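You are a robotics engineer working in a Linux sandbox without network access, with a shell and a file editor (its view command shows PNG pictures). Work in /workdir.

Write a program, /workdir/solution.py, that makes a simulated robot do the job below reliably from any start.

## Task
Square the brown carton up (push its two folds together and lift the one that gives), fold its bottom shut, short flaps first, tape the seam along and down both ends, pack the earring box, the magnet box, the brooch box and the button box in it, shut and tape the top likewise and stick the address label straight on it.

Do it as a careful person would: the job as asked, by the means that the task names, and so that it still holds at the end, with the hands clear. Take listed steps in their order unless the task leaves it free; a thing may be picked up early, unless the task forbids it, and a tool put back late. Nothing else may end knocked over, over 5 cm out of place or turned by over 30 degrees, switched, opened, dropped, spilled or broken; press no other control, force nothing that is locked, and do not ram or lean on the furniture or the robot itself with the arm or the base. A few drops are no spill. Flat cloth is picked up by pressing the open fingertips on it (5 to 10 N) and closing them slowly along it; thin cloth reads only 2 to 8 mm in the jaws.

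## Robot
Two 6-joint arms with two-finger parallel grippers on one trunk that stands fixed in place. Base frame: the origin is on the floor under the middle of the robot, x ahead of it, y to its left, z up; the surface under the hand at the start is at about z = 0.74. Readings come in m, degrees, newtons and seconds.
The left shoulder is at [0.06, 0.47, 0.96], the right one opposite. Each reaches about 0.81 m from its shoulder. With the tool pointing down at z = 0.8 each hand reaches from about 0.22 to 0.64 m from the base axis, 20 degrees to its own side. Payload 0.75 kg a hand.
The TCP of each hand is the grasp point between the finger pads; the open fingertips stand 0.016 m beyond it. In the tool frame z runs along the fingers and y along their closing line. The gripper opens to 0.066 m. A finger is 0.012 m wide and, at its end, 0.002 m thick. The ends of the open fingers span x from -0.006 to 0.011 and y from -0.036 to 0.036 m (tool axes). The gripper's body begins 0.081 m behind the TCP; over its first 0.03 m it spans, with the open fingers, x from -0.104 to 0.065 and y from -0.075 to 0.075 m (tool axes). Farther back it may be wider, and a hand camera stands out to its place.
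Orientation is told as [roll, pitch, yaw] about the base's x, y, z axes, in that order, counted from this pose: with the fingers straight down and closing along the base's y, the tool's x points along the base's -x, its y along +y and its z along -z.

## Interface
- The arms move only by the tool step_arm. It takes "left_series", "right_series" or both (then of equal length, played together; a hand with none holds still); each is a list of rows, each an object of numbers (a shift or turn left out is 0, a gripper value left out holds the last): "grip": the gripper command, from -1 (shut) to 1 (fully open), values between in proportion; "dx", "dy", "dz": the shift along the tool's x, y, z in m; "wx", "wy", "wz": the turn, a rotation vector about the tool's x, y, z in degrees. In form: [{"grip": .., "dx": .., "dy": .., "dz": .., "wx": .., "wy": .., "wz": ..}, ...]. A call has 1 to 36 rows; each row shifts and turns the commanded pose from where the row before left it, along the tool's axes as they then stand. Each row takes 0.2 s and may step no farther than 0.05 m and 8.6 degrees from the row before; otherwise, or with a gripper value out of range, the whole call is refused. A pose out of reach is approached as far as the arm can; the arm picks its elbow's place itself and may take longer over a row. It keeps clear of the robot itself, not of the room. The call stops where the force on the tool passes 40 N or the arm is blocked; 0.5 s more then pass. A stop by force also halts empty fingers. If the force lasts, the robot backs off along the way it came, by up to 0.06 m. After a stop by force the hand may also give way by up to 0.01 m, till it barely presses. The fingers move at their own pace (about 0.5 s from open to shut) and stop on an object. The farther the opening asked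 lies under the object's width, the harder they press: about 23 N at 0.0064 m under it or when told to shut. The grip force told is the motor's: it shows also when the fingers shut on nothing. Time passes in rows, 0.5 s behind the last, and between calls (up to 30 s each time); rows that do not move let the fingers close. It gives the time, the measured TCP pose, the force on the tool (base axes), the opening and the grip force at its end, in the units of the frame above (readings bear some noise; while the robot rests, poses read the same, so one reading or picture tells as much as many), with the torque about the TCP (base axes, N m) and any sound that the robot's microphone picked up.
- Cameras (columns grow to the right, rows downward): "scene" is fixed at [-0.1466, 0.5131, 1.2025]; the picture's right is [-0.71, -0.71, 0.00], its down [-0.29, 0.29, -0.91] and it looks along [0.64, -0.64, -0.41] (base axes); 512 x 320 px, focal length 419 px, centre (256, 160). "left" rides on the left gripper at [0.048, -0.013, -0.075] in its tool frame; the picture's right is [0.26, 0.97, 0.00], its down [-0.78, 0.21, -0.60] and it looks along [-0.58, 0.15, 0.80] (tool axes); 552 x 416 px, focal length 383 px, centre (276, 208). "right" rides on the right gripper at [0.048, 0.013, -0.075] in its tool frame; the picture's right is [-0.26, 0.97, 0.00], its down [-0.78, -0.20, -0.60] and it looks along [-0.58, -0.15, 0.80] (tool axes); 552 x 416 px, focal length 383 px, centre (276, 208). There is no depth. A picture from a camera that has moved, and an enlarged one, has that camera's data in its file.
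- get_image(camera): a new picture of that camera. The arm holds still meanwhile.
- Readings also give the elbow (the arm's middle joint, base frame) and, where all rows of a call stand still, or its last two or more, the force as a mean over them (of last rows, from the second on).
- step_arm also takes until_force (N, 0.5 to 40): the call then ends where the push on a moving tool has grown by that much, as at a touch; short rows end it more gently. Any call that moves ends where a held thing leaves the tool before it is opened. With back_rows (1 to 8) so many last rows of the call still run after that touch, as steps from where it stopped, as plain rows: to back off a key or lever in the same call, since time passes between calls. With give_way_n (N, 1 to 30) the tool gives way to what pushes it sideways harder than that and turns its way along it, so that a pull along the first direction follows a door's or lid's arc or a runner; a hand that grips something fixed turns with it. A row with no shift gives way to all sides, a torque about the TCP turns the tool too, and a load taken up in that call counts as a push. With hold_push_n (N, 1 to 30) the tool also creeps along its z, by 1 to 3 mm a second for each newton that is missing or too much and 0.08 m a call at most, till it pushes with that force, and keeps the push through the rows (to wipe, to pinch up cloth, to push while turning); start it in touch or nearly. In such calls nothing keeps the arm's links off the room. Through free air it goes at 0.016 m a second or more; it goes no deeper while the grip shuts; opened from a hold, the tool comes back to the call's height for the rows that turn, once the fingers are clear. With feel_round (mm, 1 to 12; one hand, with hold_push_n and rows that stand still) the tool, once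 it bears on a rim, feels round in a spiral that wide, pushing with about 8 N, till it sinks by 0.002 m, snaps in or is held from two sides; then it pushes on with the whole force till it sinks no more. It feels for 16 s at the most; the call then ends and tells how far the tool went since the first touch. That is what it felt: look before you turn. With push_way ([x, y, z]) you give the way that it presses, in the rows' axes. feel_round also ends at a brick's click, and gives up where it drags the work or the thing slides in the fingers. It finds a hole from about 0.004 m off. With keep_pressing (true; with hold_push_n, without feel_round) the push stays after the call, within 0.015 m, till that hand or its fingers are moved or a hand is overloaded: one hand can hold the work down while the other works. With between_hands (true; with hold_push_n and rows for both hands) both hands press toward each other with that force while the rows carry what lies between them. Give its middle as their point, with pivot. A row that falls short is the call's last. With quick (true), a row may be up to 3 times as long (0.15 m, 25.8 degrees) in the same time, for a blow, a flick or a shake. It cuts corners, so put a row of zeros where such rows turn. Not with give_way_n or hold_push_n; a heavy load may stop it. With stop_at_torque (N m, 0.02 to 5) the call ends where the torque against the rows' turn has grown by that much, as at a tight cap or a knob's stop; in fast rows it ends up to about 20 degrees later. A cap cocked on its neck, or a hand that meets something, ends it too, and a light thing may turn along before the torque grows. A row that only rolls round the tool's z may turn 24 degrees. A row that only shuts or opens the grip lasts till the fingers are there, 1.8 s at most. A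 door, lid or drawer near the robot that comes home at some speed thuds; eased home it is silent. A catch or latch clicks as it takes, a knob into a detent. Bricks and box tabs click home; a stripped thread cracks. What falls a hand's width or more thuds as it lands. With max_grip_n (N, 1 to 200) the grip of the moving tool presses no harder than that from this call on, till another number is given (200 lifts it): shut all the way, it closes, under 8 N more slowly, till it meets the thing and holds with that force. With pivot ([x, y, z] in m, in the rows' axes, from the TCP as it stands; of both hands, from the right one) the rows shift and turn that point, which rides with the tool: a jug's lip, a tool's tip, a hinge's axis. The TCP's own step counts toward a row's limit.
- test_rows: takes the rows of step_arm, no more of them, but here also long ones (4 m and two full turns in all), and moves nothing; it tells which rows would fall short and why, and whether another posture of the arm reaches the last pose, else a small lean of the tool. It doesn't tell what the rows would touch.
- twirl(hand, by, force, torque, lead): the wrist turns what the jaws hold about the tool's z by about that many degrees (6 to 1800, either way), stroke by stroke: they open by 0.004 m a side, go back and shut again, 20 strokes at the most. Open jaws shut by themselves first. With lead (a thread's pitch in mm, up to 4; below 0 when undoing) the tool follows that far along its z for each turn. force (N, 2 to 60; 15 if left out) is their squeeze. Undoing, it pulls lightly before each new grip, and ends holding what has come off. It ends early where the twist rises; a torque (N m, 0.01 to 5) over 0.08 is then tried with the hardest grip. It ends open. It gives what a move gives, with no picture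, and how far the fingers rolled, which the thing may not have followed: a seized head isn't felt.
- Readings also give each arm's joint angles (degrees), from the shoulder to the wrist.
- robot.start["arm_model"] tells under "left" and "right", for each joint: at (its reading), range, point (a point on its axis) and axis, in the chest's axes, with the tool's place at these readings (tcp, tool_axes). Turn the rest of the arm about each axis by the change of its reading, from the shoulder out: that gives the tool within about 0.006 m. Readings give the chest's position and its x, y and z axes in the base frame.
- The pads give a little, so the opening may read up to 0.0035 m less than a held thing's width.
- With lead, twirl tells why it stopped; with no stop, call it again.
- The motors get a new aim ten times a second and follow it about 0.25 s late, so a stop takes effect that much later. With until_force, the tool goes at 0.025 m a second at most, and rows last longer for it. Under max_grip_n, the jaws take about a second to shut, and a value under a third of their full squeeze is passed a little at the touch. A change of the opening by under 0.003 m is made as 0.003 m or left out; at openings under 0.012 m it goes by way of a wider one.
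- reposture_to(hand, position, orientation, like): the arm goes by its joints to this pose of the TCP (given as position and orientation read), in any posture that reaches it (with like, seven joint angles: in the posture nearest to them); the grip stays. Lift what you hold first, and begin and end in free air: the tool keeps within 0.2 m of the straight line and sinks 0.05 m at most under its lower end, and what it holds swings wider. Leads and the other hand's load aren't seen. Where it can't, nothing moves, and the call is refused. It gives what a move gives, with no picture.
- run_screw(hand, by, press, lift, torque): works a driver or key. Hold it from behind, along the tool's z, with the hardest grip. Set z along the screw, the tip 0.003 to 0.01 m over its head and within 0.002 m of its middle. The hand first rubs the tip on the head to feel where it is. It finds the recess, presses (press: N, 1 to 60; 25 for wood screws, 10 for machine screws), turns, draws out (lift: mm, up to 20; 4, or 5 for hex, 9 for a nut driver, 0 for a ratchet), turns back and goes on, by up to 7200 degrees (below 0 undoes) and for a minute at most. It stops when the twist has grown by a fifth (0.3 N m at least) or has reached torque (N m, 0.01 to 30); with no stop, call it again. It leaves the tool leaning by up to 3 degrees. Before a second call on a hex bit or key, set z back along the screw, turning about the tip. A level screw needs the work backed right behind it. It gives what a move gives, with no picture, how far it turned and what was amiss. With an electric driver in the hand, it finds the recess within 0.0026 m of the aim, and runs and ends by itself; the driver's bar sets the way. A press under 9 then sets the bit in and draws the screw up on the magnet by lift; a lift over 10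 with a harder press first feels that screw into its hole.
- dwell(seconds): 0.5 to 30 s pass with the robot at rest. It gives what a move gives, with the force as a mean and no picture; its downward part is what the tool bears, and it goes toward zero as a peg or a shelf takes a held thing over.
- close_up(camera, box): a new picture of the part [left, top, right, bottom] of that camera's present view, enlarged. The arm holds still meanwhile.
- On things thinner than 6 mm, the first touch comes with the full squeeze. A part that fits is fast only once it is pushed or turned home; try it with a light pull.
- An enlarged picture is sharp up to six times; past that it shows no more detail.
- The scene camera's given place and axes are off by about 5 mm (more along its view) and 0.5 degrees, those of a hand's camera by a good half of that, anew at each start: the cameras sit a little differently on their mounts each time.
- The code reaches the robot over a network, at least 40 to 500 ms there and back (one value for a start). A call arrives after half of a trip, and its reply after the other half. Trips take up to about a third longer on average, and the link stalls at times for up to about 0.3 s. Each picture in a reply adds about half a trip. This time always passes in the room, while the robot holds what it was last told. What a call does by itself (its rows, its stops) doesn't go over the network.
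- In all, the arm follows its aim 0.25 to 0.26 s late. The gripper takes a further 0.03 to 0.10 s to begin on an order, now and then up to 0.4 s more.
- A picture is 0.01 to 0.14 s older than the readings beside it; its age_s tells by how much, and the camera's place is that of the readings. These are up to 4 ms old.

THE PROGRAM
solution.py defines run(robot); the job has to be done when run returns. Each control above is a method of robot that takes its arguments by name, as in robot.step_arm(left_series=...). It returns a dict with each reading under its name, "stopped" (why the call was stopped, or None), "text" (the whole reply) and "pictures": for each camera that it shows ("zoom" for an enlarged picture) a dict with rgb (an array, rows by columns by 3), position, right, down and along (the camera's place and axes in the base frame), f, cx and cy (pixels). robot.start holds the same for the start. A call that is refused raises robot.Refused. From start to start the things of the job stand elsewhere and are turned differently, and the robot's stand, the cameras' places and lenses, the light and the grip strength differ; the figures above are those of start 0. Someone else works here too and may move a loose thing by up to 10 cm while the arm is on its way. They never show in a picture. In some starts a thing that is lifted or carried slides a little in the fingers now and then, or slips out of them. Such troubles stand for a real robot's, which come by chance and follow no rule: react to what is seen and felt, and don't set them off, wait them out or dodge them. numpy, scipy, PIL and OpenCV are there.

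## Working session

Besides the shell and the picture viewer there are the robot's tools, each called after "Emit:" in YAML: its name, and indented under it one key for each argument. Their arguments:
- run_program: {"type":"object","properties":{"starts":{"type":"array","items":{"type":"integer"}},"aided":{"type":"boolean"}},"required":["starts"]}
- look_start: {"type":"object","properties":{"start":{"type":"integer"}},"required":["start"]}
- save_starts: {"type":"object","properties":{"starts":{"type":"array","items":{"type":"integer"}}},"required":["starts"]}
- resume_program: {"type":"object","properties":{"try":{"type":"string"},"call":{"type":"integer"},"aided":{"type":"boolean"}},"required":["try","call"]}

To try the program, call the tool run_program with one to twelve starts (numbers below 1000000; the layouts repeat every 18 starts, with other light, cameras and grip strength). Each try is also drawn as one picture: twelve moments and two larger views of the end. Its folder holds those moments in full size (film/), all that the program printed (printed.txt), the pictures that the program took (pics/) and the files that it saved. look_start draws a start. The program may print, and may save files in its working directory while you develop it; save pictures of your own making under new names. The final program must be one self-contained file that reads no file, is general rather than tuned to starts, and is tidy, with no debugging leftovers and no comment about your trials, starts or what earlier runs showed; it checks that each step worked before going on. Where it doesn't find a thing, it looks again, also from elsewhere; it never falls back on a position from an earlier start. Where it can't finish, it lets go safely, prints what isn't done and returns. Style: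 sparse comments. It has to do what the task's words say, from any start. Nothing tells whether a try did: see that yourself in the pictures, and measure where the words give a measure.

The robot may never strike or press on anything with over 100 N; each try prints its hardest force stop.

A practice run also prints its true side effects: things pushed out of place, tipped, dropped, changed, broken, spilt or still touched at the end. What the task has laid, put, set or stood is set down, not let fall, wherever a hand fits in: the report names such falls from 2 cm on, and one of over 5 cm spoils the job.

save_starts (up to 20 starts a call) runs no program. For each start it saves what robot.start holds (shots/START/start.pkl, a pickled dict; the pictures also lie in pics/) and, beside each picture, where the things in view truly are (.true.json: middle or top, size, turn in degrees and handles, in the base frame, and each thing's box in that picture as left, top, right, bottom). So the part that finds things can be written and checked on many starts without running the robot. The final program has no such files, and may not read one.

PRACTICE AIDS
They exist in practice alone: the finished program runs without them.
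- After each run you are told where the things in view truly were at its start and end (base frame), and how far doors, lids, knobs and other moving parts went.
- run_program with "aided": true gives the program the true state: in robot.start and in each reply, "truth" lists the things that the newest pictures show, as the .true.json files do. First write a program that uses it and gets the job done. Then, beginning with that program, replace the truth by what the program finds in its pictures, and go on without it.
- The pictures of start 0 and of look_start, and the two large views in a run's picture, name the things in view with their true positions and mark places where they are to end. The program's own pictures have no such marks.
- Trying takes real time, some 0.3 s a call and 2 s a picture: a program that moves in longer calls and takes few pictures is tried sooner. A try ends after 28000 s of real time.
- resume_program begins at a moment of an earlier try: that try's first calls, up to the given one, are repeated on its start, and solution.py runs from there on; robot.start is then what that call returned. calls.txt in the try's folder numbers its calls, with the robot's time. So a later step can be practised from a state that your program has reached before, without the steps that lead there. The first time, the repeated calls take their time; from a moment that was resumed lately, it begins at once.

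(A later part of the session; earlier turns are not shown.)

```bash
cd /workdir && cat src/14_plan.py src/25_fit.py
```

```text
# ---------------------------------------------------------------- planning

class Room:
    """What one arm has to keep clear of; only its fingers and their load may meet what it is to touch."""

    def __init__(self, rig, hand, touch=(), instead=None, beside=None):
        self.arm = rig.arms[hand]
        blocks = {name: thing.blocks() for name, thing in {**rig.things, **(instead or {})}.items() if thing}
        self.everything = Solid([b for group in blocks.values() for b in group])
        self.untouchable = Solid([b for name, group in blocks.items() if name not in touch for b in group])
        other = rig.arms[HANDS[1 - HANDS.index(hand)]]
        beside = [other.q] if beside is None else beside
        self.others = [[np.concatenate(part) for part in zip(*(other.body(q - offset) for q in beside))] for offset in (0, other.offset)]
        self.trunk = Solid(blocks['robot'])

    def clearance(self, qs, gap=None):
        centres, radii = self.arm.body(np.atleast_2d(qs), gap)
        gaps = [solid.distance(centres[:, part].reshape(-1, 3)).reshape(len(centres), -1) - radii[part]
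                for solid, part in ((self.everything, np.s_[:27]), (self.untouchable, np.s_[27:]))]
        gaps.append(between((centres[:, :7], radii[:7]), (centres[:, 12:], radii[12:])))
        # The robot guards itself by its readings, so those need room as well.
        read = self.arm.body(np.atleast_2d(qs) - self.arm.offset, gap)[0]
        gaps.append(self.trunk.distance(read[:, 7:27].reshape(-1, 3)).reshape(len(read), -1) - radii[7:27] + 0.004)
        gaps += [between((mine, radii), other) - 0.008 for mine, other in zip((centres, read), self.others) if other]
        return np.hstack(gaps).min(1)

    def rate(self, poses, gap=None):
        """The better wrist posture for a way through the poses, as (score, joint angles); below 0 it can't be done."""
        best = -9.0, None
        for q in self.arm.postures(poses[0]):
            if self.arm.margin(q) < 0:
                continue
            qs = self.arm.track(poses, q)
            slack = min(self.arm.margin(qs) / 12, (self.arm.bend(qs).min() - 10) / 15, 1)
            if slack > max(best[0], 0) - 0.3:
                slack = min(slack, self.clearance(qs, gap).min() / 0.02)
                if slack > 0:
                    slack *= 1 - np.abs(q - self.arm.q).sum() / 4000
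            if slack > best[0]:
                best = slack, qs
        return best

    def path(self, start, goal, margin, run_up, attempts, lean=0.2):
        """Corners of a joint space path that keeps the margin, but near its ends only what these have."""
        arm, rng = self.arm, np.random.default_rng(0)
        ends = np.array([start, goal])
        given = self.clearance(ends) - 0.002
        least = arm.uprightness(ends).min() - lean

        def free(a, b):
            qs = np.linspace(a, b, int(np.abs(b - a) @ arm.SWEEP / 0.015) + 2)
            way = np.abs(qs[:, None] - ends) @ arm.SWEEP
            need = np.minimum(given + 0.08 * way, np.maximum(given, 0.006) + 0.08 * np.maximum(way - run_up, 0)).min(1, initial=margin)
            return (all((self.clearance(qs[k::4]) >= need[k::4]).all() for k in range(min(4, len(qs))))
                    and arm.uprightness(qs).min() > least)

        def trace(tree, k):
            return [] if k is None else trace(tree, tree[k][1]) + [tree[k][0]]

        def grow(tree, to, reach):
            k = int((np.abs(np.array([node[0] for node in tree]) - to) @ arm.SWEEP).argmin())
            share = min(1.0, reach / (np.abs(to - tree[k][0]) @ arm.SWEEP + 1e-9))
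            q = tree[k][0] + (to - tree[k][0]) * share
            if free(tree[k][0], q):
                tree.append((q, k))
                return q

        if free(start, goal):
            return [start, goal]
        trees = [(start, None)], [(goal, None)]
        for attempt in range(attempts):
            mine, theirs = trees[attempt % 2], trees[1 - attempt % 2]
            if attempt < 16 or attempt % 6 < 2:
                near = mine[rng.integers(len(mine))][0]
                pose = arm.forward(near)
                to = arm.inverse(pose + rng.uniform(0.03, 0.1) * unit(Z - rng.random() * pose.R[:, 2] + rng.normal(size=3) * min(attempt / 60, 0.6)), near)
            else:
                spread = vec(15, 20, 20, 20, 20, 20) * rng.uniform(0.2, 1.5 + attempt / 300)
                to = start + (goal - start) * rng.integers(3) / 2 + rng.normal(size=6) * spread - vec(0, 10, 0, 0, 0, 0)
            q = grow(mine, np.clip(to, arm.LOW + vec(8, 60, 30, 8, 8, 8), arm.HIGH - 8), rng.choice([0.08, 0.25, 1.0]))
            if q is not None and grow(theirs, q, 9.0) is not None:
                corners = trace(trees[0], len(trees[0]) - 1) + trace(trees[1], len(trees[1]) - 1)[-2::-1]
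                for _ in range(40):
                    i, j = sorted(rng.integers(len(corners) - 1, size=2))
                    a, b = (corners[k] + (corners[k + 1] - corners[k]) * rng.random() for k in (i, j))
                    if i < j and len(corners) - (j - i) < 6 and free(a, b):
                        corners[i + 1:j + 1] = a, b
                    k = rng.integers(len(corners))
                    if 0 < k < len(corners) - 1 and free(corners[k - 1], corners[k + 1]):
                        del corners[k]
                return corners


def between(a, b):
    """For each sphere of a, the gap to the nearest sphere of b."""
    squares = (b[0] ** 2).sum(-1)[..., None] + (a[0] ** 2).sum(-1)[..., None, :] - 2 * b[0] @ np.swapaxes(a[0], -1, -2)
    return (np.sqrt(np.abs(squares)) - b[1][:, None]).min(-2) - a[1]


def each(value, hand):
    return value.get(hand) if isinstance(value, dict) else value


class Mover(Rig):
    """Adds moves that keep clear of the known things."""

    def __init__(self, robot):
        super().__init__(robot)
        self.things = fixtures(self)

    def travel(self, hand, q, gap=None):
        arm, room = self.arms[hand], Room(self, hand)
        pace = 0.024 if arm.load else 0.035
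        if gap is not None and abs(gap - arm.gap) > 0.003:
            for where in (arm.q, q, self.home(hand)):
                spare = [room.clearance(where, g)[0] for g in np.linspace(arm.gap, gap, 4)]
                if min(spare) > min(0.012, max(spare)) - 0.002:
                    break
            self.travel(hand, where)
            self.grip(hand, gap)
        # Now and then the arm strays from a way that passes through the straight wrist.
        for attempt in range(4):
            with suppress(Strayed):
                return None if np.array_equal(q, arm.q) else self.play({hand: self.route(room, q, pace)}, rest=1)
        raise Trouble(f'the {hand} arm does not follow its way')

    @staticmethod
    def route(room, q, pace):
        arm, track = room.arm, []
        searches = (0.025, 0, 200), (0.023, 0.2, 1000), (0.01, 0.2, 3000), (0.02, 0.2, 1000, 2)
        corners = next(filter(None, (room.path(arm.q, q, *search) for search in searches)), None)
        if corners is None:
            raise Trouble(f'no free way for the {arm.name} arm')
        arm.bias = np.zeros(6)
        for a, b in zip(corners, corners[1:]):
            tips = arm.body(np.linspace(a, b, 9))[0][:, 10:]
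            length = np.linalg.norm(np.diff(tips, axis=0), axis=2).max(1).sum()
            track += list(np.linspace(a, b, int(max(length / pace, np.abs(b - a).max() / (200 * pace))) + 2)[1:]) + [b]
        return track

    def choose(self, way, options, gap=None, touch=(), instead=None, beside=(), enough=0.85, least=0.0):
        """The best of the options (cost, *choices), for which way gives each hand's poses; as (choices, joint tracks)."""
        rooms, best = {}, (least, None)
        for cost, *choices in sorted(options, key=lambda option: option[0]):
            if best[1] and best[0] > enough * (1 - cost):
                break
            score, tracks, ways = 1 - cost, {}, way(*choices)
            for hand, poses in (ways or {}).items():
                if hand not in rooms:
                    rooms[hand] = Room(self, hand, touch, instead, beside)
                slack, tracks[hand] = rooms[hand].rate(poses, each(gap, hand))
                score = min(score, slack * (1 - cost))
                if score <= best[0]:
                    break
            if ways and score > best[0]:
                best = score, (choices, tracks)
        return best[1]

    def enter(self, way, options, what, gap=None, touch=(), instead=None, beside=(), enough=0.85):
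        """Goes to the first poses of the best option and gives its choices; the other arm makes room unless it works beside."""
        chosen = self.choose(way, options, gap, touch, instead, beside, enough)
        if chosen is None:
            raise Trouble(f'no way to {what}')
        choices, tracks = chosen
        for hand, other in (HANDS, HANDS[::-1]):
            if other in tracks and not len(beside):
                needed = tracks[other][:1] if hand in tracks else tracks[other]
                centres, radii = self.arms[other].body(needed)
                if between((centres, radii), self.arms[hand].body(self.arms[hand].q)).min() < 0.04:
                    self.withdraw(hand)
        for hand, qs in tracks.items():
            self.travel(hand, qs[0], each(gap, hand))
        return choices

    def home(self, hand):
        arm = self.arms[hand]
        return min(arm.postures(Pose((0.3, 0.36 * arm.side, 1.02), rpy(0, -25, 0))), key=lambda q: norm(q - arm.q))

    def withdraw(self, hand):
        self.travel(hand, self.home(hand))


# ---------------------------------------------------------------- fitting models to pictures

# Logarithms of red and blue over green, and the range of brightness, all against the table's.
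TINTS = [('table', 0, 0, -1.3, 0.7), ('grey', -0.02, 0.1, -0.7, 9), ('black', -0.02, 0.06, -9, -1.0),
         ('slate', -0.11, 0.17, -9, -0.5), ('paper', 0.03, 0.17, 0.1, 9), ('brown', 0.13, -0.16, -9, 9),
         ('brown', 0.2, -0.27, -9, 9), ('orange', 0.33, -0.55, -9, 9), ('red', 0.9, 0.03, -9, 9),
         ('earring box', 0.28, 0.22, -9, 9), ('earring box', 0.38, 0.13, -9, 9), ('magnet box', -0.7, 0.1, -9, 9),
         ('magnet box', -1.1, 0.14, -9, 9), ('brooch box', 0.11, -0.75, -9, 9), ('brooch box', 0.14, -1.05, -9, 9),
         ('button box', 0.23, 0.63, -9, 9)]


def chroma(view):
    r, g, b = np.moveaxis(np.log(cv2.GaussianBlur(view.rgb.astype(np.float32), (0, 0), 0.8) + 4), 2, 0)
    return np.dstack([r - g, b - g, g])


def table_colour(views):
    """The commonest colour on the table, unless that is the carton's."""
    spots = np.array(list(product(np.arange(0.31, 0.57, 0.008), np.arange(-0.6, 0.35, 0.008), [TABLE])))
    seen = np.vstack([v.sample(chroma(v), v.project(spots[v.shows(spots)])) for v in views if v.shows(spots).any()])
    seen = seen[seen[:, 2] > np.percentile(seen[:, 2], 90) - 0.8]
    counts = np.sqrt(ndimage.gaussian_filter(np.histogram2d(seen[:, 0], seen[:, 1], 120, [(-0.6, 0.6)] * 2)[0], 1.5))
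    peak = np.unravel_index((counts + 0.7 * np.roll(counts, (-13, 16), (0, 1))).argmax(), counts.shape)
    return np.median(seen[np.linalg.norm(seen[:, :2] - (vec(*peak) * 0.01 - 0.595), axis=1) < 0.05], 0)


def classify(view, table):
    """Gives the view a map for each tint, of how surely each pixel has it."""
    a, b, light = np.moveaxis(chroma(view) - table.astype(np.float32), 2, 0)
    plain = light[(np.hypot(a, b) < 0.035) & (light > -0.8)]
    blur = 0.04 + 2 * np.exp(-light - np.float32(table[2]))
    light = light - (np.median(plain) if len(plain) > 2000 else 0)
    likely = [np.exp(-(np.hypot(a - ta, b - tb) + 0.25 * np.abs(light - np.clip(light, low, high))) / blur * 3)
              for _, ta, tb, low, high in TINTS]
    total, maps = sum(likely) + np.exp(-0.9 / blur), {}
    for (name, *_), share in zip(TINTS, likely):
        maps[name] = maps.get(name, 0) + share / total
    maps.update(brown=maps['brown'] + maps['orange'], orange=0.6 * maps['brown'] + maps['orange'] + maps['red'],
                white=maps['paper'] + maps['grey'])
    view.tints = {name: cv2.convertScaleAbs(share, alpha=255) for name, share in maps.items()}
    return view


def likely_places(thing, views, centre, radius, yaws, count):
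    """Twins of the thing, shifted and turned on the level, that lie best within its colours in all views."""
    blocks, cell = [b for b in thing.blocks() if b.tint], 0.008
    spacing = max(0.015, np.ptp(thing.corner_points(), axis=0).max() / 8)
    reach = np.linalg.norm(thing.corner_points() - thing.middle.p, axis=1).max() + cell
    ticks = [np.arange(c - r - reach, c + r + reach, cell) for c, r in zip(centre, np.broadcast_to(radius, 2))]
    first = int(reach / cell)
    score = np.zeros((len(yaws), len(ticks[0]) - 2 * first, len(ticks[1]) - 2 * first))
    for tint in {b.tint for b in blocks}:
        points = np.vstack([b.pose.p + 0.8 * (b.points(spacing) - b.pose.p) for b in blocks if b.tint == tint])
        layers, layer = np.unique(np.round(points[:, 2] / 0.012), return_inverse=True)
        grid = np.stack(np.meshgrid(*ticks, layers * 0.012, indexing='ij'), -1)
        votes = sum(v.shows(grid) * (v.tint(tint, at) - v.tint('table', at) - 0.5 * v.tint('grey', at))
                    for v in views for at in [v.project(grid)])
        votes = np.tanh(votes / max(len(views) / 3, 1.5)) / len(points)
        for total, yaw in zip(score, yaws):
            offsets = np.round((points - thing.middle.p) @ spin(2, yaw).T / cell).astype(int) + first
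            for (i, j, _), k in zip(offsets, layer):
                total += votes[i:i + total.shape[0], j:j + total.shape[1], k]
    peaks = np.argwhere(score == ndimage.maximum_filter(score, (3, 5, 5), mode='nearest'))
    return [thing.changed(np.r_[vec(ticks[0][i + first], ticks[1][j + first]) - thing.middle.p[:2], 0, 0, 0, yaws[k], 0 * thing.angles])
            for k, i, j in peaks[np.argsort(-score[tuple(peaks.T)])[:count]]]


class Fit:
    """Draws the outline of a thing onto the edges in the views; spread is how far each freedom may be off."""
    LINE = np.arange(-18, 19)

    def __init__(self, thing, views, others, spread, frame=None, reach=0.024):
        self.thing, self.views, self.others, self.spread, self.frame = thing, views, others, np.asarray(spread, float), frame
        self.moved = np.zeros(len(self.spread))
        blocks, rim = thing.blocks(), []
        spacing = np.clip(np.ptp(thing.corner_points(), axis=0).max() / 22, 0.007, 0.013)
        for (k, block), a, s, t in product(enumerate(blocks), range(3), (-1, 1), (-1, 1)):
            along, u, v = np.roll(np.eye(3), -a, 0) * [[1], [s], [t]]
            n = round(2 * block.half[a] / spacing) * bool(block.tint)
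            rim += [(k, (along * ((2 * i + 1) / n - 1) + u + v) * block.half, along, u, v) for i in range(n)]
        self.part, self.rim = np.array([r[0] for r in rim]), np.array([r[1:] for r in rim])
        self.tints = np.array([b.tint or '' for b in blocks])
        self.doubt, self.hits, self.seen_part = self.spread, np.zeros(0), np.zeros(0)
        for share in (1, 0.65, 0.4, 0.25, 0, 0) if views else ():
            self.improve(max(share * reach, 0.004))
        self.agreement, self.score = self.hits.sum() / (len(self.hits) + 4), (self.hits - 0.4).sum()
        size = np.ptp(thing.corner_points(), axis=0).max()
        self.blur = max(*self.doubt[:3], *np.radians(self.doubt[3:6]) * size / 2) if self.agreement > 0.55 else np.inf
        self.sure = self.blur < 0.0026

    def missed(self, angle):
        """Whether the parts of a carton that this angle bends are in view but not where they should be."""
        hits = self.hits[np.isin(self.seen_part, Carton.bent_by(angle))]
        return len(hits) > 3 and hits.mean() < 0.55

    def evidence(self, angle):
        """Counts for these parts their edges, and their colour where they stand out from the rest."""
        own, blocks = Carton.bent_by(angle), self.thing.blocks()
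        points = np.vstack([blocks[k].pose.p + 0.85 * (blocks[k].points(0.02) - blocks[k].pose.p) for k in own])
        rest, total = Solid([b for k, b in enumerate(blocks) if k not in own]), (self.hits[np.isin(self.seen_part, own)] - 0.4).sum()
        for view in self.views:
            eye = view.pose.p
            alone = points[view.shows(points) & np.isinf(rest.depth(eye, points - eye)) & (self.others.depth(eye, points - eye) > 1)]
            total += 20 * (view.tint('brown', view.project(alone)) - 0.7).sum() / len(points)
        return total

    def placed(self, thing):
        solid = Solid(thing.blocks())
        rim = self.rim @ np.swapaxes(solid.R[self.part], 1, 2)
        rim[:, 0] += solid.p[self.part]
        return np.moveaxis(rim, 1, 0)

    def edges(self, view, reach, points, along, u, v):
        """For the outline's points in view: index, outward way, offset of the picture's edge, its strength and the pixel size."""
        rays, blocks, eye = points - view.pose.p, self.thing.blocks(), view.pose.p
        index = np.flatnonzero(((u * rays).sum(1) * (v * rays).sum(1) < 0) & view.shows(points))
        out = np.cross(rays[index], along[index])
        out *= np.sign((out * (u + v)[index]).sum(1, keepdims=True)) / np.linalg.norm(out, axis=1, keepdims=True)
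        far, tints = np.linalg.norm(rays[index], axis=1), self.tints[self.part[index]]
        front = np.minimum(Solid(blocks).depth(eye, rays[index] + 0.0003 * out), self.others.depth(eye, rays[index] - 0.002 * out))
        behind = np.full(len(index), np.inf)
        for tint in set(tints):
            alike = Solid([b for b in blocks if b.tint == tint])
            behind[tints == tint] = np.minimum(*(alike.depth(eye, (rays[index] + past * out)[tints == tint]) for past in (0.0006, 0.0045)))
        keep = ((front - 1) * far > -0.004) & ((behind - 1) * far > 0.02)
        index, out, tints, outer = index[keep], out[keep], tints[keep], np.isinf(behind[keep])
        pixel = view.depth(points[index]) / view.f
        step = np.maximum(reach / 14, 0.6 * pixel)
        line = points[index, None] + (step[:, None] * self.LINE)[..., None] * out[:, None]
        pixels = view.project(line)
        own = np.zeros(pixels.shape[:2])
        for tint in set(tints):
            own[tints == tint] = view.tint(tint, pixels[tints == tint])
        inside, outside = (sum(own[:, 4 + k:own.shape[1] - 4 + k] for k in ks) / 3 for ks in ((-4, -3, -2), (2, 3, 4)))
        colour = view.sample(view.rgb, pixels).astype(float)
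        slope = np.linalg.norm(colour[:, 5:-3] - colour[:, 3:-5], axis=2)
        contrast = slope / (slope + 0.3 * colour[:, 4:-4].mean(2) + 8)
        seen = ndimage.minimum_filter1d(view.shows(line), 9, axis=1)[:, 4:-4]
        strength = seen * np.where(outer[:, None], np.maximum(inside - outside, 0) * (0.5 + contrast), inside * contrast)
        best = (strength * (1 - (self.LINE[4:-4] / 20) ** 2)).argmax(1)
        near = (np.abs(np.arange(slope.shape[1]) - best[:, None]) <= 2) * slope ** 4 + 1e-9
        offset = near @ self.LINE[4:-4] / near.sum(1) * step
        keep = seen[:, 14]
        return index[keep], out[keep], offset[keep], np.clip(strength.max(1) * 2.5 - 0.5, 0, 1)[keep], pixel[keep]

    def improve(self, reach):
        thing, free, frame = self.thing, len(self.spread), self.frame or Pose(self.thing.middle.p)
        rim = self.placed(thing)
        bends = [self.placed(thing.changed(row))[0] - rim[0] if spread > 0.5 else 0 * rim[0]
                 for row, spread in zip(np.eye(free)[6:], self.spread[6:])]
        rows, offsets, strengths, noises, parts = [], [], [], [], []
        for k, view in enumerate(self.views):
            index, out, offset, strength, pixel = self.edges(view, reach, *rim)
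            shifts = np.zeros((len(index), len(self.views), 3))
            shifts[:, k] = out
            rows.append(np.column_stack([out @ frame.R, np.radians(np.cross(rim[0][index] - frame.p, out)) @ frame.R,
                                         *[(bend[index] * out).sum(1) for bend in bends], shifts.reshape(len(index), 3 * len(self.views))]))
            offsets.append(offset), strengths.append(strength), noises.append(np.hypot(0.0008, 0.7 * pixel)), parts.append(self.part[index])
        J, offset, strength, noise, self.seen_part = map(np.concatenate, (rows, offsets, strengths, noises, parts))
        # Each view may be off as a whole, the more the farther away it is.
        spread = np.r_[self.spread, np.repeat([0.0006 + 0.002 * min(norm(v.pose.p - thing.middle.p), 0.5) for v in self.views], 3)]
        step, miss = 0, offset
        for scale in (0.6, 0.4, 0.25, 0.15, 0.15):
            weight = strength / (1 + (miss / np.maximum(scale * reach, noise)) ** 2) ** 2 / (2 * noise) ** 2
            covariance = np.linalg.inv(J.T * weight @ J + np.diag(spread ** -2))
            step = covariance @ (J.T @ (weight * offset) - np.pad(self.moved, (0, len(spread) - free)) / spread ** 2)
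            miss = offset - J @ step
        self.thing, self.moved = thing.changed(step[:free], frame), self.moved + step[:free]
        self.doubt = np.sqrt(np.diag(covariance))[:free]
        self.hits = (np.abs(miss) < 2 * noise) * np.minimum(2 * strength, 1)
```

```bash
cd /workdir && cat src/30_see.py src/10_core.py
```

```text
# ---------------------------------------------------------------- looking

class Seer(Mover):
    """Keeps track of where the things are."""
    UNMOVED, LYING = (0.002, 0.002, 0.0015, 0.5, 0.5, 1), (0.02, 0.02, 0.0025, 0.8, 0.8, 12)
    HELD, LOOSE = (0.008, 0.002, 0.008, 1.2, 8, 1.2), (0.015, 0.015, 0.015, 10, 10, 10)

    def explore(self):
        views, landmarks = survey(self)
        self.things['leaflet'] = find_leaflet(landmarks)
        self.swing(**{hand: self.home(hand) for hand in HANDS}, rest=1)
        views.append(self.look('scene'))
        self.tables = {name: table_colour([v for v in views if v.name == name]) for name in (*HANDS, 'scene')}
        self.take_stock([classify(v, self.tables[v.name]) for v in views])

    def take_stock(self, views):
        foot = self.things['leaflet'].pose
        self.depth = float(np.clip((foot @ vec(0, -0.13 - foot.p[1], 0))[0] - 0.19, 0.385, 0.44))
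        models = {'feeder': Thing(flat(0, 0, 0), FEEDER), 'gun': Thing(flat(0, 0, 0, TABLE + 0.029), GUN),
                  'carton': Carton(Pose(0 * Z)).resting(0, 0, -90, 90), **{name: Box(name, flat(0, 0, 0)) for name in BOXES}}
        for name, model in models.items():
            yaws = np.arange(-54, 55, 6) if name == 'carton' else np.arange(0, 360, 10)
            fit = self.best_fit(name, likely_places(model, views, (0.47, -0.12), (0.24, 0.55), yaws, 4), views, self.LYING)
            self.things[name] = fit.thing
            if not fit.sure:
                self.observe(name)
        self.gun_home = self.things['gun'].pose
        self.edge = self.find_edge([v for v in views if v.pose.p[0] > 0.27 and v.name != 'scene'])

    def find_edge(self, views):
        """Where the table's colour begins, on the near side."""
        spots = np.stack(np.meshgrid(np.arange(0.185, 0.34, 0.002), np.arange(-0.4, 0.34, 0.01), TABLE, indexing='ij'), -1)[:, :, 0]
        rises, things = 0, self.around('robot')
        for view in views:
            seen = view.shows(spots) & (things.distance(spots.reshape(-1, 3)).reshape(spots.shape[:2]) > 0.012)
            bare = view.tint('table', view.project(spots))
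            rises = rises + ((bare[6:] - bare[:-6]) * seen[6:] * seen[:-6]).sum(1)
        return spots[3 + np.argmax(ndimage.gaussian_filter1d(rises, 1.5)), 0, 0]

    def holder(self, name):
        return next((arm for arm in self.arms.values() if arm.load and arm.load[0] == name), None)

    def known(self, name):
        arm = self.holder(name)
        return arm.load[1].at(arm.now @ arm.load[1].pose) if arm else self.things[name]

    def around(self, name):
        names = [*self.things, *(arm.load[0] for arm in self.arms.values() if arm.load)]
        return Solid([b for other in names if other not in (name, 'table', 'beyond') for b in self.known(other).blocks()])

    def best_fit(self, name, guesses, views, spread, angles=()):
        others, arm = self.around(name), self.holder(name)
        if arm:
            guesses = [guess.changed(np.r_[slid, 0, slid, 0, swing, 0, 0 * guess.angles], arm.now)
                       for guess, slid, swing in product(guesses, (0, -0.013, 0.013), (0, -9, 9))]
        fit = max((Fit(guess, views, others, np.r_[spread, guess.play], arm and arm.now) for guess in guesses), key=lambda fit: fit.score)
        for k in np.flatnonzero(fit.thing.play > 10):
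            if fit.missed(k) or k in angles:
                trials = range(-45, 56, 25) if k % 2 else range(-5, 96, 25) if k else range(3, 104, 20)
                bent = [fit.thing.changed(np.eye(len(fit.spread))[6 + k] * (to - fit.thing.angles[k])) for to in trials]
                fits = [fit] + [Fit(guess, views, others, fit.spread) for guess in bent]
                fit = max(fits, key=lambda f: f.evidence(k) + 2 * (f is fits[0]) - 9 * (k % 2 and f.thing.angles[k] > 70))
        return fit

    def glance(self, thing, margin, cameras=(*HANDS, 'scene')):
        """Pictures from those cameras that face the thing as they stand."""
        views = []
        for name in cameras:
            camera = self.scene if name == 'scene' else self.arms[name].camera
            if name != 'scene':
                camera.pose = self.arms[name].now @ self.arms[name].lens
            points = thing.outline()[camera.shows(thing.outline())]
            if len(points) > 1 and thing.faces(camera.pose.p):
                pixels, pad = camera.project(points), camera.f * margin / camera.depth(points).mean()
                half = ((np.ptp(pixels, axis=0) / 2 + pad) / camera.size).max() * camera.size
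                half = np.clip(half, camera.size / 12, camera.size / 2)
                middle = np.clip((pixels.min(0) + pixels.max(0)) / 2, half, camera.size - half)
                view = self.look(name, np.r_[middle - half, middle + half] if half[0] < 0.4 * camera.size[0] else None)
                views.append(classify(view, self.tables[name]))
        return views

    def look_at(self, thing, seen, size=None):
        """Brings the camera of a free hand to see the thing from a new side; gives that hand."""
        point, size = thing.middle.p, size or np.ptp(thing.outline(), axis=0).max()
        used = [unit(v.pose.p - point) for v in seen]
        screens = Solid([b for t in self.things.values() for b in t.blocks() if t.middle.apart(thing.middle)[0] > 0.02 or size < 0.1])

        def way(hand, azimuth, rise, far, roll):
            back, other = spin(2, azimuth) @ spin(1, -rise) @ X, self.arms[HANDS[1 - HANDS.index(hand)]]
            line = point + np.outer(np.linspace(0.05, far, 8), back)
            if thing.face is not None and back @ thing.face < 0.5:
                return None
            if between((line, 0), [part[:35] for part in other.body(other.q)]).min() > 0.02 and screens.depth(line[-1], (point + 0.02 * Z - line[-1])[None])[0] > 0.9:
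                R = spin(2, azimuth) @ spin(1, -90 - rise) @ spin(2, roll) @ spin(0, -8)
                return {hand: [Pose(line[-1], R) @ self.arms[hand].lens.inv]}

        options = [(0.5 * max([0] + [u @ spin(2, azimuth) @ spin(1, -rise) @ X for u in used]) ** 4 + abs(rise - 55) / 250 + 0.1 * bool(more),
                    hand, azimuth, rise, 0.2 + 0.5 * size + more, roll)
                   for hand in HANDS if not self.arms[hand].load
                   for azimuth, rise, more, roll in product(range(0, 360, 30), (-5, 15, 35) if point[2] > 1.02 else (35, 55, 75),
                                                             (0, -0.04, 0.06), range(0, 360, 60))]
        platform = Thing(Pose(0 * Z), [((-0.4, -0.7, 0), (0.2, 0.7, 0.92))])
        chosen = self.choose(way, options, 0.066, instead={'platform': platform}, beside=None, enough=0.7)
        if chosen:
            (hand, *_), tracks = chosen
            self.travel(hand, tracks[hand][0], 0.066)
            return [hand]
        return []

    def unmoved(self, name):
        """Looks without moving, and tells whether the thing is still where it is thought to be."""
        thing = self.things[name]
        fit = Fit(thing, self.glance(thing, 0.03), self.around(name), np.r_[self.UNMOVED, np.minimum(thing.play, 3)], reach=0.01)
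        if fit.agreement > 0.5 and np.abs(fit.thing.corner_points() - thing.corner_points()).max() < 0.012:
            self.things[name] = fit.thing
            return True
        return False

    def review(self):
        """One look over the table; what someone has moved is found anew."""
        view = classify(self.look('scene'), self.tables['scene'])
        for name in self.things.keys() & {'carton', 'gun', 'feeder', *BOXES}:
            thing = self.things[name]
            fit = Fit(thing, [view], self.around(name), np.r_[self.UNMOVED, np.minimum(thing.play, 3)], reach=0.01)
            if len(fit.hits) > 9 and fit.hits.mean() < 0.2:
                with suppress(Trouble):
                    self.follow(name)

    def follow(self, name):
        before = self.things[name].pose
        self.observe(name)
        if name == 'gun':
            self.gun_home = self.things[name].pose @ before.inv @ self.gun_home

    def contains(self, name):
        """Whether the colour of that box shows inside the open carton."""
        carton = self.things['carton']
        inside = Thing(carton.lid - 0.06 * Z, [((-0.1, -0.07, 0), (0.1, 0.07, 0))])
        inside.face, spots, walls = Z, inside.blocks()[0].points(0.005), Solid(carton.blocks())
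        views, cameras = [], HANDS
        for attempt in range(3):
            for view in self.glance(inside, 0.02, cameras):
                shown = spots[view.shows(spots) & (walls.depth(view.pose.p, spots - view.pose.p) > 1)]
                if len(shown) and (view.tint(name, view.project(shown)) > 0.6).sum() > 15:
                    return True
                views.append(view)
            cameras = attempt < 2 and self.look_at(inside, views)
        return False

    def check_grip(self, name):
        """Notes how a held thing has slid in the fingers, if that shows without moving."""
        fit = self.best_fit(name, [self.known(name)], self.glance(self.known(name), 0.02, [self.holder(name).name, 'scene']), self.HELD)
        if fit.agreement > 0.6:
            self.hold(self.holder(name).name, name, fit.thing)

    def observe(self, name, others=(), angles=()):
        """Finds the thing anew, moving free hands to see it if need be; others are further guesses."""
        arm, thing = self.holder(name), self.known(name)
        spread, views = self.HELD if arm else self.LYING, self.glance(thing, 0.04)
        for attempt in range(7):
            fit = self.best_fit(name, [thing, *others], views, spread, angles)
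            if views and arm and fit.agreement < 0.65:
                fit = max(fit, self.best_fit(name, [fit.thing], views, self.LOOSE), key=lambda fit: fit.score)
            if views and not arm and (fit.agreement < 0.65 or not fit.sure):
                guesses = [place for shape in [thing, *others, *thing.tumbles() * (attempt > 1)] for place in
                           likely_places(shape, views, thing.middle.p, 0.12 + 0.05 * attempt, np.arange(-90, 90, 10) * (1 + (attempt > 2)), 2)]
                fit = self.best_fit(name, [fit.thing, *guesses], views, spread, angles)
            surprise = np.abs(fit.thing.angles - thing.angles).max(initial=0) > 30 and attempt < 2
            if fit.blur < 0.0026 + 0.0004 * attempt and not surprise and all(fit.doubt[6 + k] < 5 or attempt > 2 for k in angles):
                if arm:
                    self.hold(arm.name, name, fit.thing)
                else:
                    self.things[name] = fit.thing
                return
            aim = fit.thing if fit.agreement > 0.5 else thing
            cameras = self.look_at(aim, views, size=0.3 if attempt > 2 else None) + ['scene'] * (not arm)
            if attempt == 3 and fit.agreement < 0.55:
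                views, cameras = [], (*HANDS, 'scene')
            views += self.glance(aim, 0.15, cameras)
        raise Trouble(f'the {name} is not to be seen')

    def hold(self, hand, name, thing):
        arm = self.arms[hand]
        self.things.pop(name, None)
        arm.load = name, thing.at(arm.now.inv @ thing.pose)
        arm.held = np.vstack([b.spheres() for b in arm.load[1].blocks()])


def find_leaflet(landmarks):
    """The leaflet leans back at the table's far side, and its print yields many landmarks."""
    x, y, z = landmarks[(landmarks[:, 2] > TABLE + 0.085) & (landmarks[:, 0] > 0.55) & (landmarks[:, 1] < 0.2)].T
    feet = x - (z - TABLE) * np.tan(np.radians(30))
    foot, slope = max(product(np.arange(0.5, 0.75, 0.002), np.arange(-0.3, 0.3, 0.01)),
                      key=lambda line: np.exp(-((feet - line[0] + line[1] * y) / 0.004) ** 2).sum())
    on = np.abs(feet - foot + slope * y) < 0.006
    if on.sum() < 12:
        raise Trouble('the leaflet is not to be seen')
    middle = np.percentile(y[on], 97) - 0.195
    return leaflet(flat(foot - slope * middle, middle, np.degrees(np.arctan(slope))))
"""Erects a flat carton, tapes its bottom, packs four boxes, tapes its top and labels it."""
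import copy
from contextlib import suppress
from functools import cache
from itertools import product

import cv2
import numpy as np
from scipy import ndimage, sparse
from scipy.optimize import least_squares
from scipy.sparse.linalg import spsolve
from scipy.spatial.transform import Rotation

X, Y, Z = np.eye(3)
TABLE = 0.74
HANDS = ('left', 'right')
DOWN = np.diag([-1.0, 1.0, -1.0])
CUBE = np.array(list(product((-1, 1), repeat=3)))


class Trouble(Exception):
    pass


class Strayed(Trouble):
    pass


def vec(*v):
    return np.array(v, float)


def unit(v):
    return np.asarray(v, float) / np.linalg.norm(v)


def norm(v):
    return float(np.linalg.norm(v))


def wrap(deg, period=360.0):
    return (deg + period / 2) % period - period / 2


def turn(rv):
    """Rotation matrix of a rotation vector in degrees."""
    return cv2.Rodrigues(np.radians(np.asarray(rv, float)))[0]


def spin(axis, degrees):
    """Rotation matrices about a coordinate axis, for one angle or many."""
    a, i, j = np.radians(degrees), (axis + 1) % 3, (axis + 2) % 3
    R = np.zeros(np.shape(a) + (3, 3))
    R[..., axis, axis] = 1
    R[..., i, i] = R[..., j, j] = np.cos(a)
    R[..., j, i] = np.sin(a)
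    R[..., i, j] = -R[..., j, i]
    return R


def rotvec(R):
    return Rotation.from_matrix(R).as_rotvec(degrees=True)


def rpy(roll, pitch, yaw):
    return turn(Z * yaw) @ turn(Y * pitch) @ turn(X * roll) @ DOWN


def heading(v):
    return float(np.degrees(np.arctan2(v[1], v[0])))


def axes(z, y):
    """Tool axes with the fingers along z, closing along y."""
    z = unit(z)
    y = unit(np.asarray(y, float) - z * np.dot(y, z))
    return np.stack([np.cross(y, z), y, z], 1)


class Pose:
    def __init__(self, p, R=None):
        self.p = np.array(p, float)
        self.R = np.eye(3) if R is None else np.array(R, float)

    def __matmul__(self, other):
        if isinstance(other, Pose):
            return Pose(self.p + self.R @ other.p, self.R @ other.R)
        return np.asarray(other) @ self.R.T + self.p

    def __add__(self, shift):
        return Pose(self.p + shift, self.R)

    def __sub__(self, shift):
        return Pose(self.p - shift, self.R)

    @property
    def inv(self):
        return Pose(-self.R.T @ self.p, self.R.T)

    def about(self, point, rv):
        R = turn(rv)
        return Pose(point + R @ (self.p - point), R @ self.R)

    def toward(self, other, share):
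        return Pose(self.p + (other.p - self.p) * share, self.R @ turn(rotvec(self.R.T @ other.R) * share))

    def apart(self, other):
        return norm(other.p - self.p), norm(rotvec(self.R.T @ other.R))


class Block:
    """A cuboid between two corners of a frame: obstacle, occluder and part of a model."""

    def __init__(self, frame, low, high, tint=None, yaw=0):
        low, high = np.minimum(low, high), np.maximum(low, high)
        self.pose, self.half, self.tint = frame @ Pose((low + high) / 2, spin(2, yaw) if yaw else None), (high - low) / 2, tint

    def points(self, spacing):
        ticks = [np.linspace(-h, h, int(2 * h / spacing) + 2) if 2 * h > spacing / 3 else [0.0] for h in self.half]
        return self.pose @ np.stack(np.meshgrid(*ticks), -1).reshape(-1, 3)

    def spheres(self):
        """Rows of centre and radius that roughly fill the block."""
        radius = max(self.half.min(), 0.012)
        ticks = [np.linspace(radius - h, h - radius, int(h / radius) + 1) if h > radius else [0.0] for h in self.half]
        centres = self.pose @ np.stack(np.meshgrid(*ticks), -1).reshape(-1, 3)
        return np.c_[centres, np.full(len(centres), radius * 1.15)]


class Solid:
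    def __init__(self, blocks):
        self.p = np.array([b.pose.p for b in blocks]).reshape(-1, 3)
        self.R = np.array([b.pose.R for b in blocks]).reshape(-1, 3, 3)
        self.half = np.array([b.half for b in blocks]).reshape(-1, 3).T[..., None]
        self.axes = np.ascontiguousarray(self.R.transpose(2, 0, 1))
        self.origin = (self.axes * self.p).sum(2, keepdims=True)

    def distance(self, points):
        d = np.abs(self.axes @ points.T - self.origin) - self.half
        return (np.sqrt((np.maximum(d, 0) ** 2).sum(0)) + np.minimum(d.max(0), 0)).min(0, initial=9.0)

    def depth(self, eye, rays):
        """How many of its lengths each ray runs before it meets the solid."""
        start, step = self.axes @ eye[:, None] - self.origin, self.axes @ rays.T + 1e-12
        a, b = (-self.half - start) / step, (self.half - start) / step
        enter, leave = np.minimum(a, b).max(0), np.maximum(a, b).min(0)
        return np.where((enter <= leave) & (enter > 0), enter, np.inf).min(0, initial=np.inf)


class Camera:
    """A picture and the place it was taken from."""

    def __init__(self, picture):
        self.rgb = np.ascontiguousarray(picture['rgb'])
        R = np.stack([picture[k] for k in ('right', 'down', 'along')], 1)
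        self.pose = Pose(picture['position'], Rotation.from_matrix(R).as_matrix())
        self.f = float(picture['f'])
        self.centre = vec(picture['cx'], picture['cy']) - 0.5
        self.size = vec(self.rgb.shape[1], self.rgb.shape[0])
        self.free = np.full(self.rgb.shape[:2], 9.0, np.float32)

    def project(self, points):
        d = (np.asarray(points) - self.pose.p) @ self.pose.R
        return self.centre + self.f * d[..., :2] / np.maximum(d[..., 2:], 1e-3)

    def rays(self, pixels):
        d = (np.asarray(pixels, float) - self.centre) / self.f
        return np.concatenate([d, np.ones_like(d[..., :1])], -1) @ self.pose.R.T

    def hide(self, points):
        """Notes how deep the view is free where the hull of these points of the robot stands."""
        depth = self.depth(points)
        if (depth > 0.008).sum() > 2:
            hull = cv2.convexHull(np.clip(self.project(points[depth > 0.008]), -2e4, 2e4).astype(np.int32))
            self.free = np.minimum(self.free, cv2.fillConvexPoly(np.full_like(self.free, 9.0), hull, float(max(depth.min(), 0))))

    def depth(self, points):
        return (points - self.pose.p) @ self.pose.R[:, 2]

    def shows(self, points):
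        depth = self.depth(points)
        return (depth > 0.03) & (self.sample(self.free, self.project(points), cv2.INTER_NEAREST) > depth)

    def sample(self, image, pixels, way=cv2.INTER_LINEAR):
        flat = np.clip(pixels, -9, 9999).astype(np.float32).reshape(-1, 2)
        rows = np.resize(flat, (len(flat) // 4096 + 1, min(max(len(flat), 1), 4096), 2))
        values = cv2.remap(image, rows, None, way).reshape((-1,) + image.shape[2:])
        return values[:len(flat)].reshape(pixels.shape[:-1] + image.shape[2:])

    def tint(self, name, pixels):
        return self.sample(self.tints[name], pixels) / np.float32(255)
```

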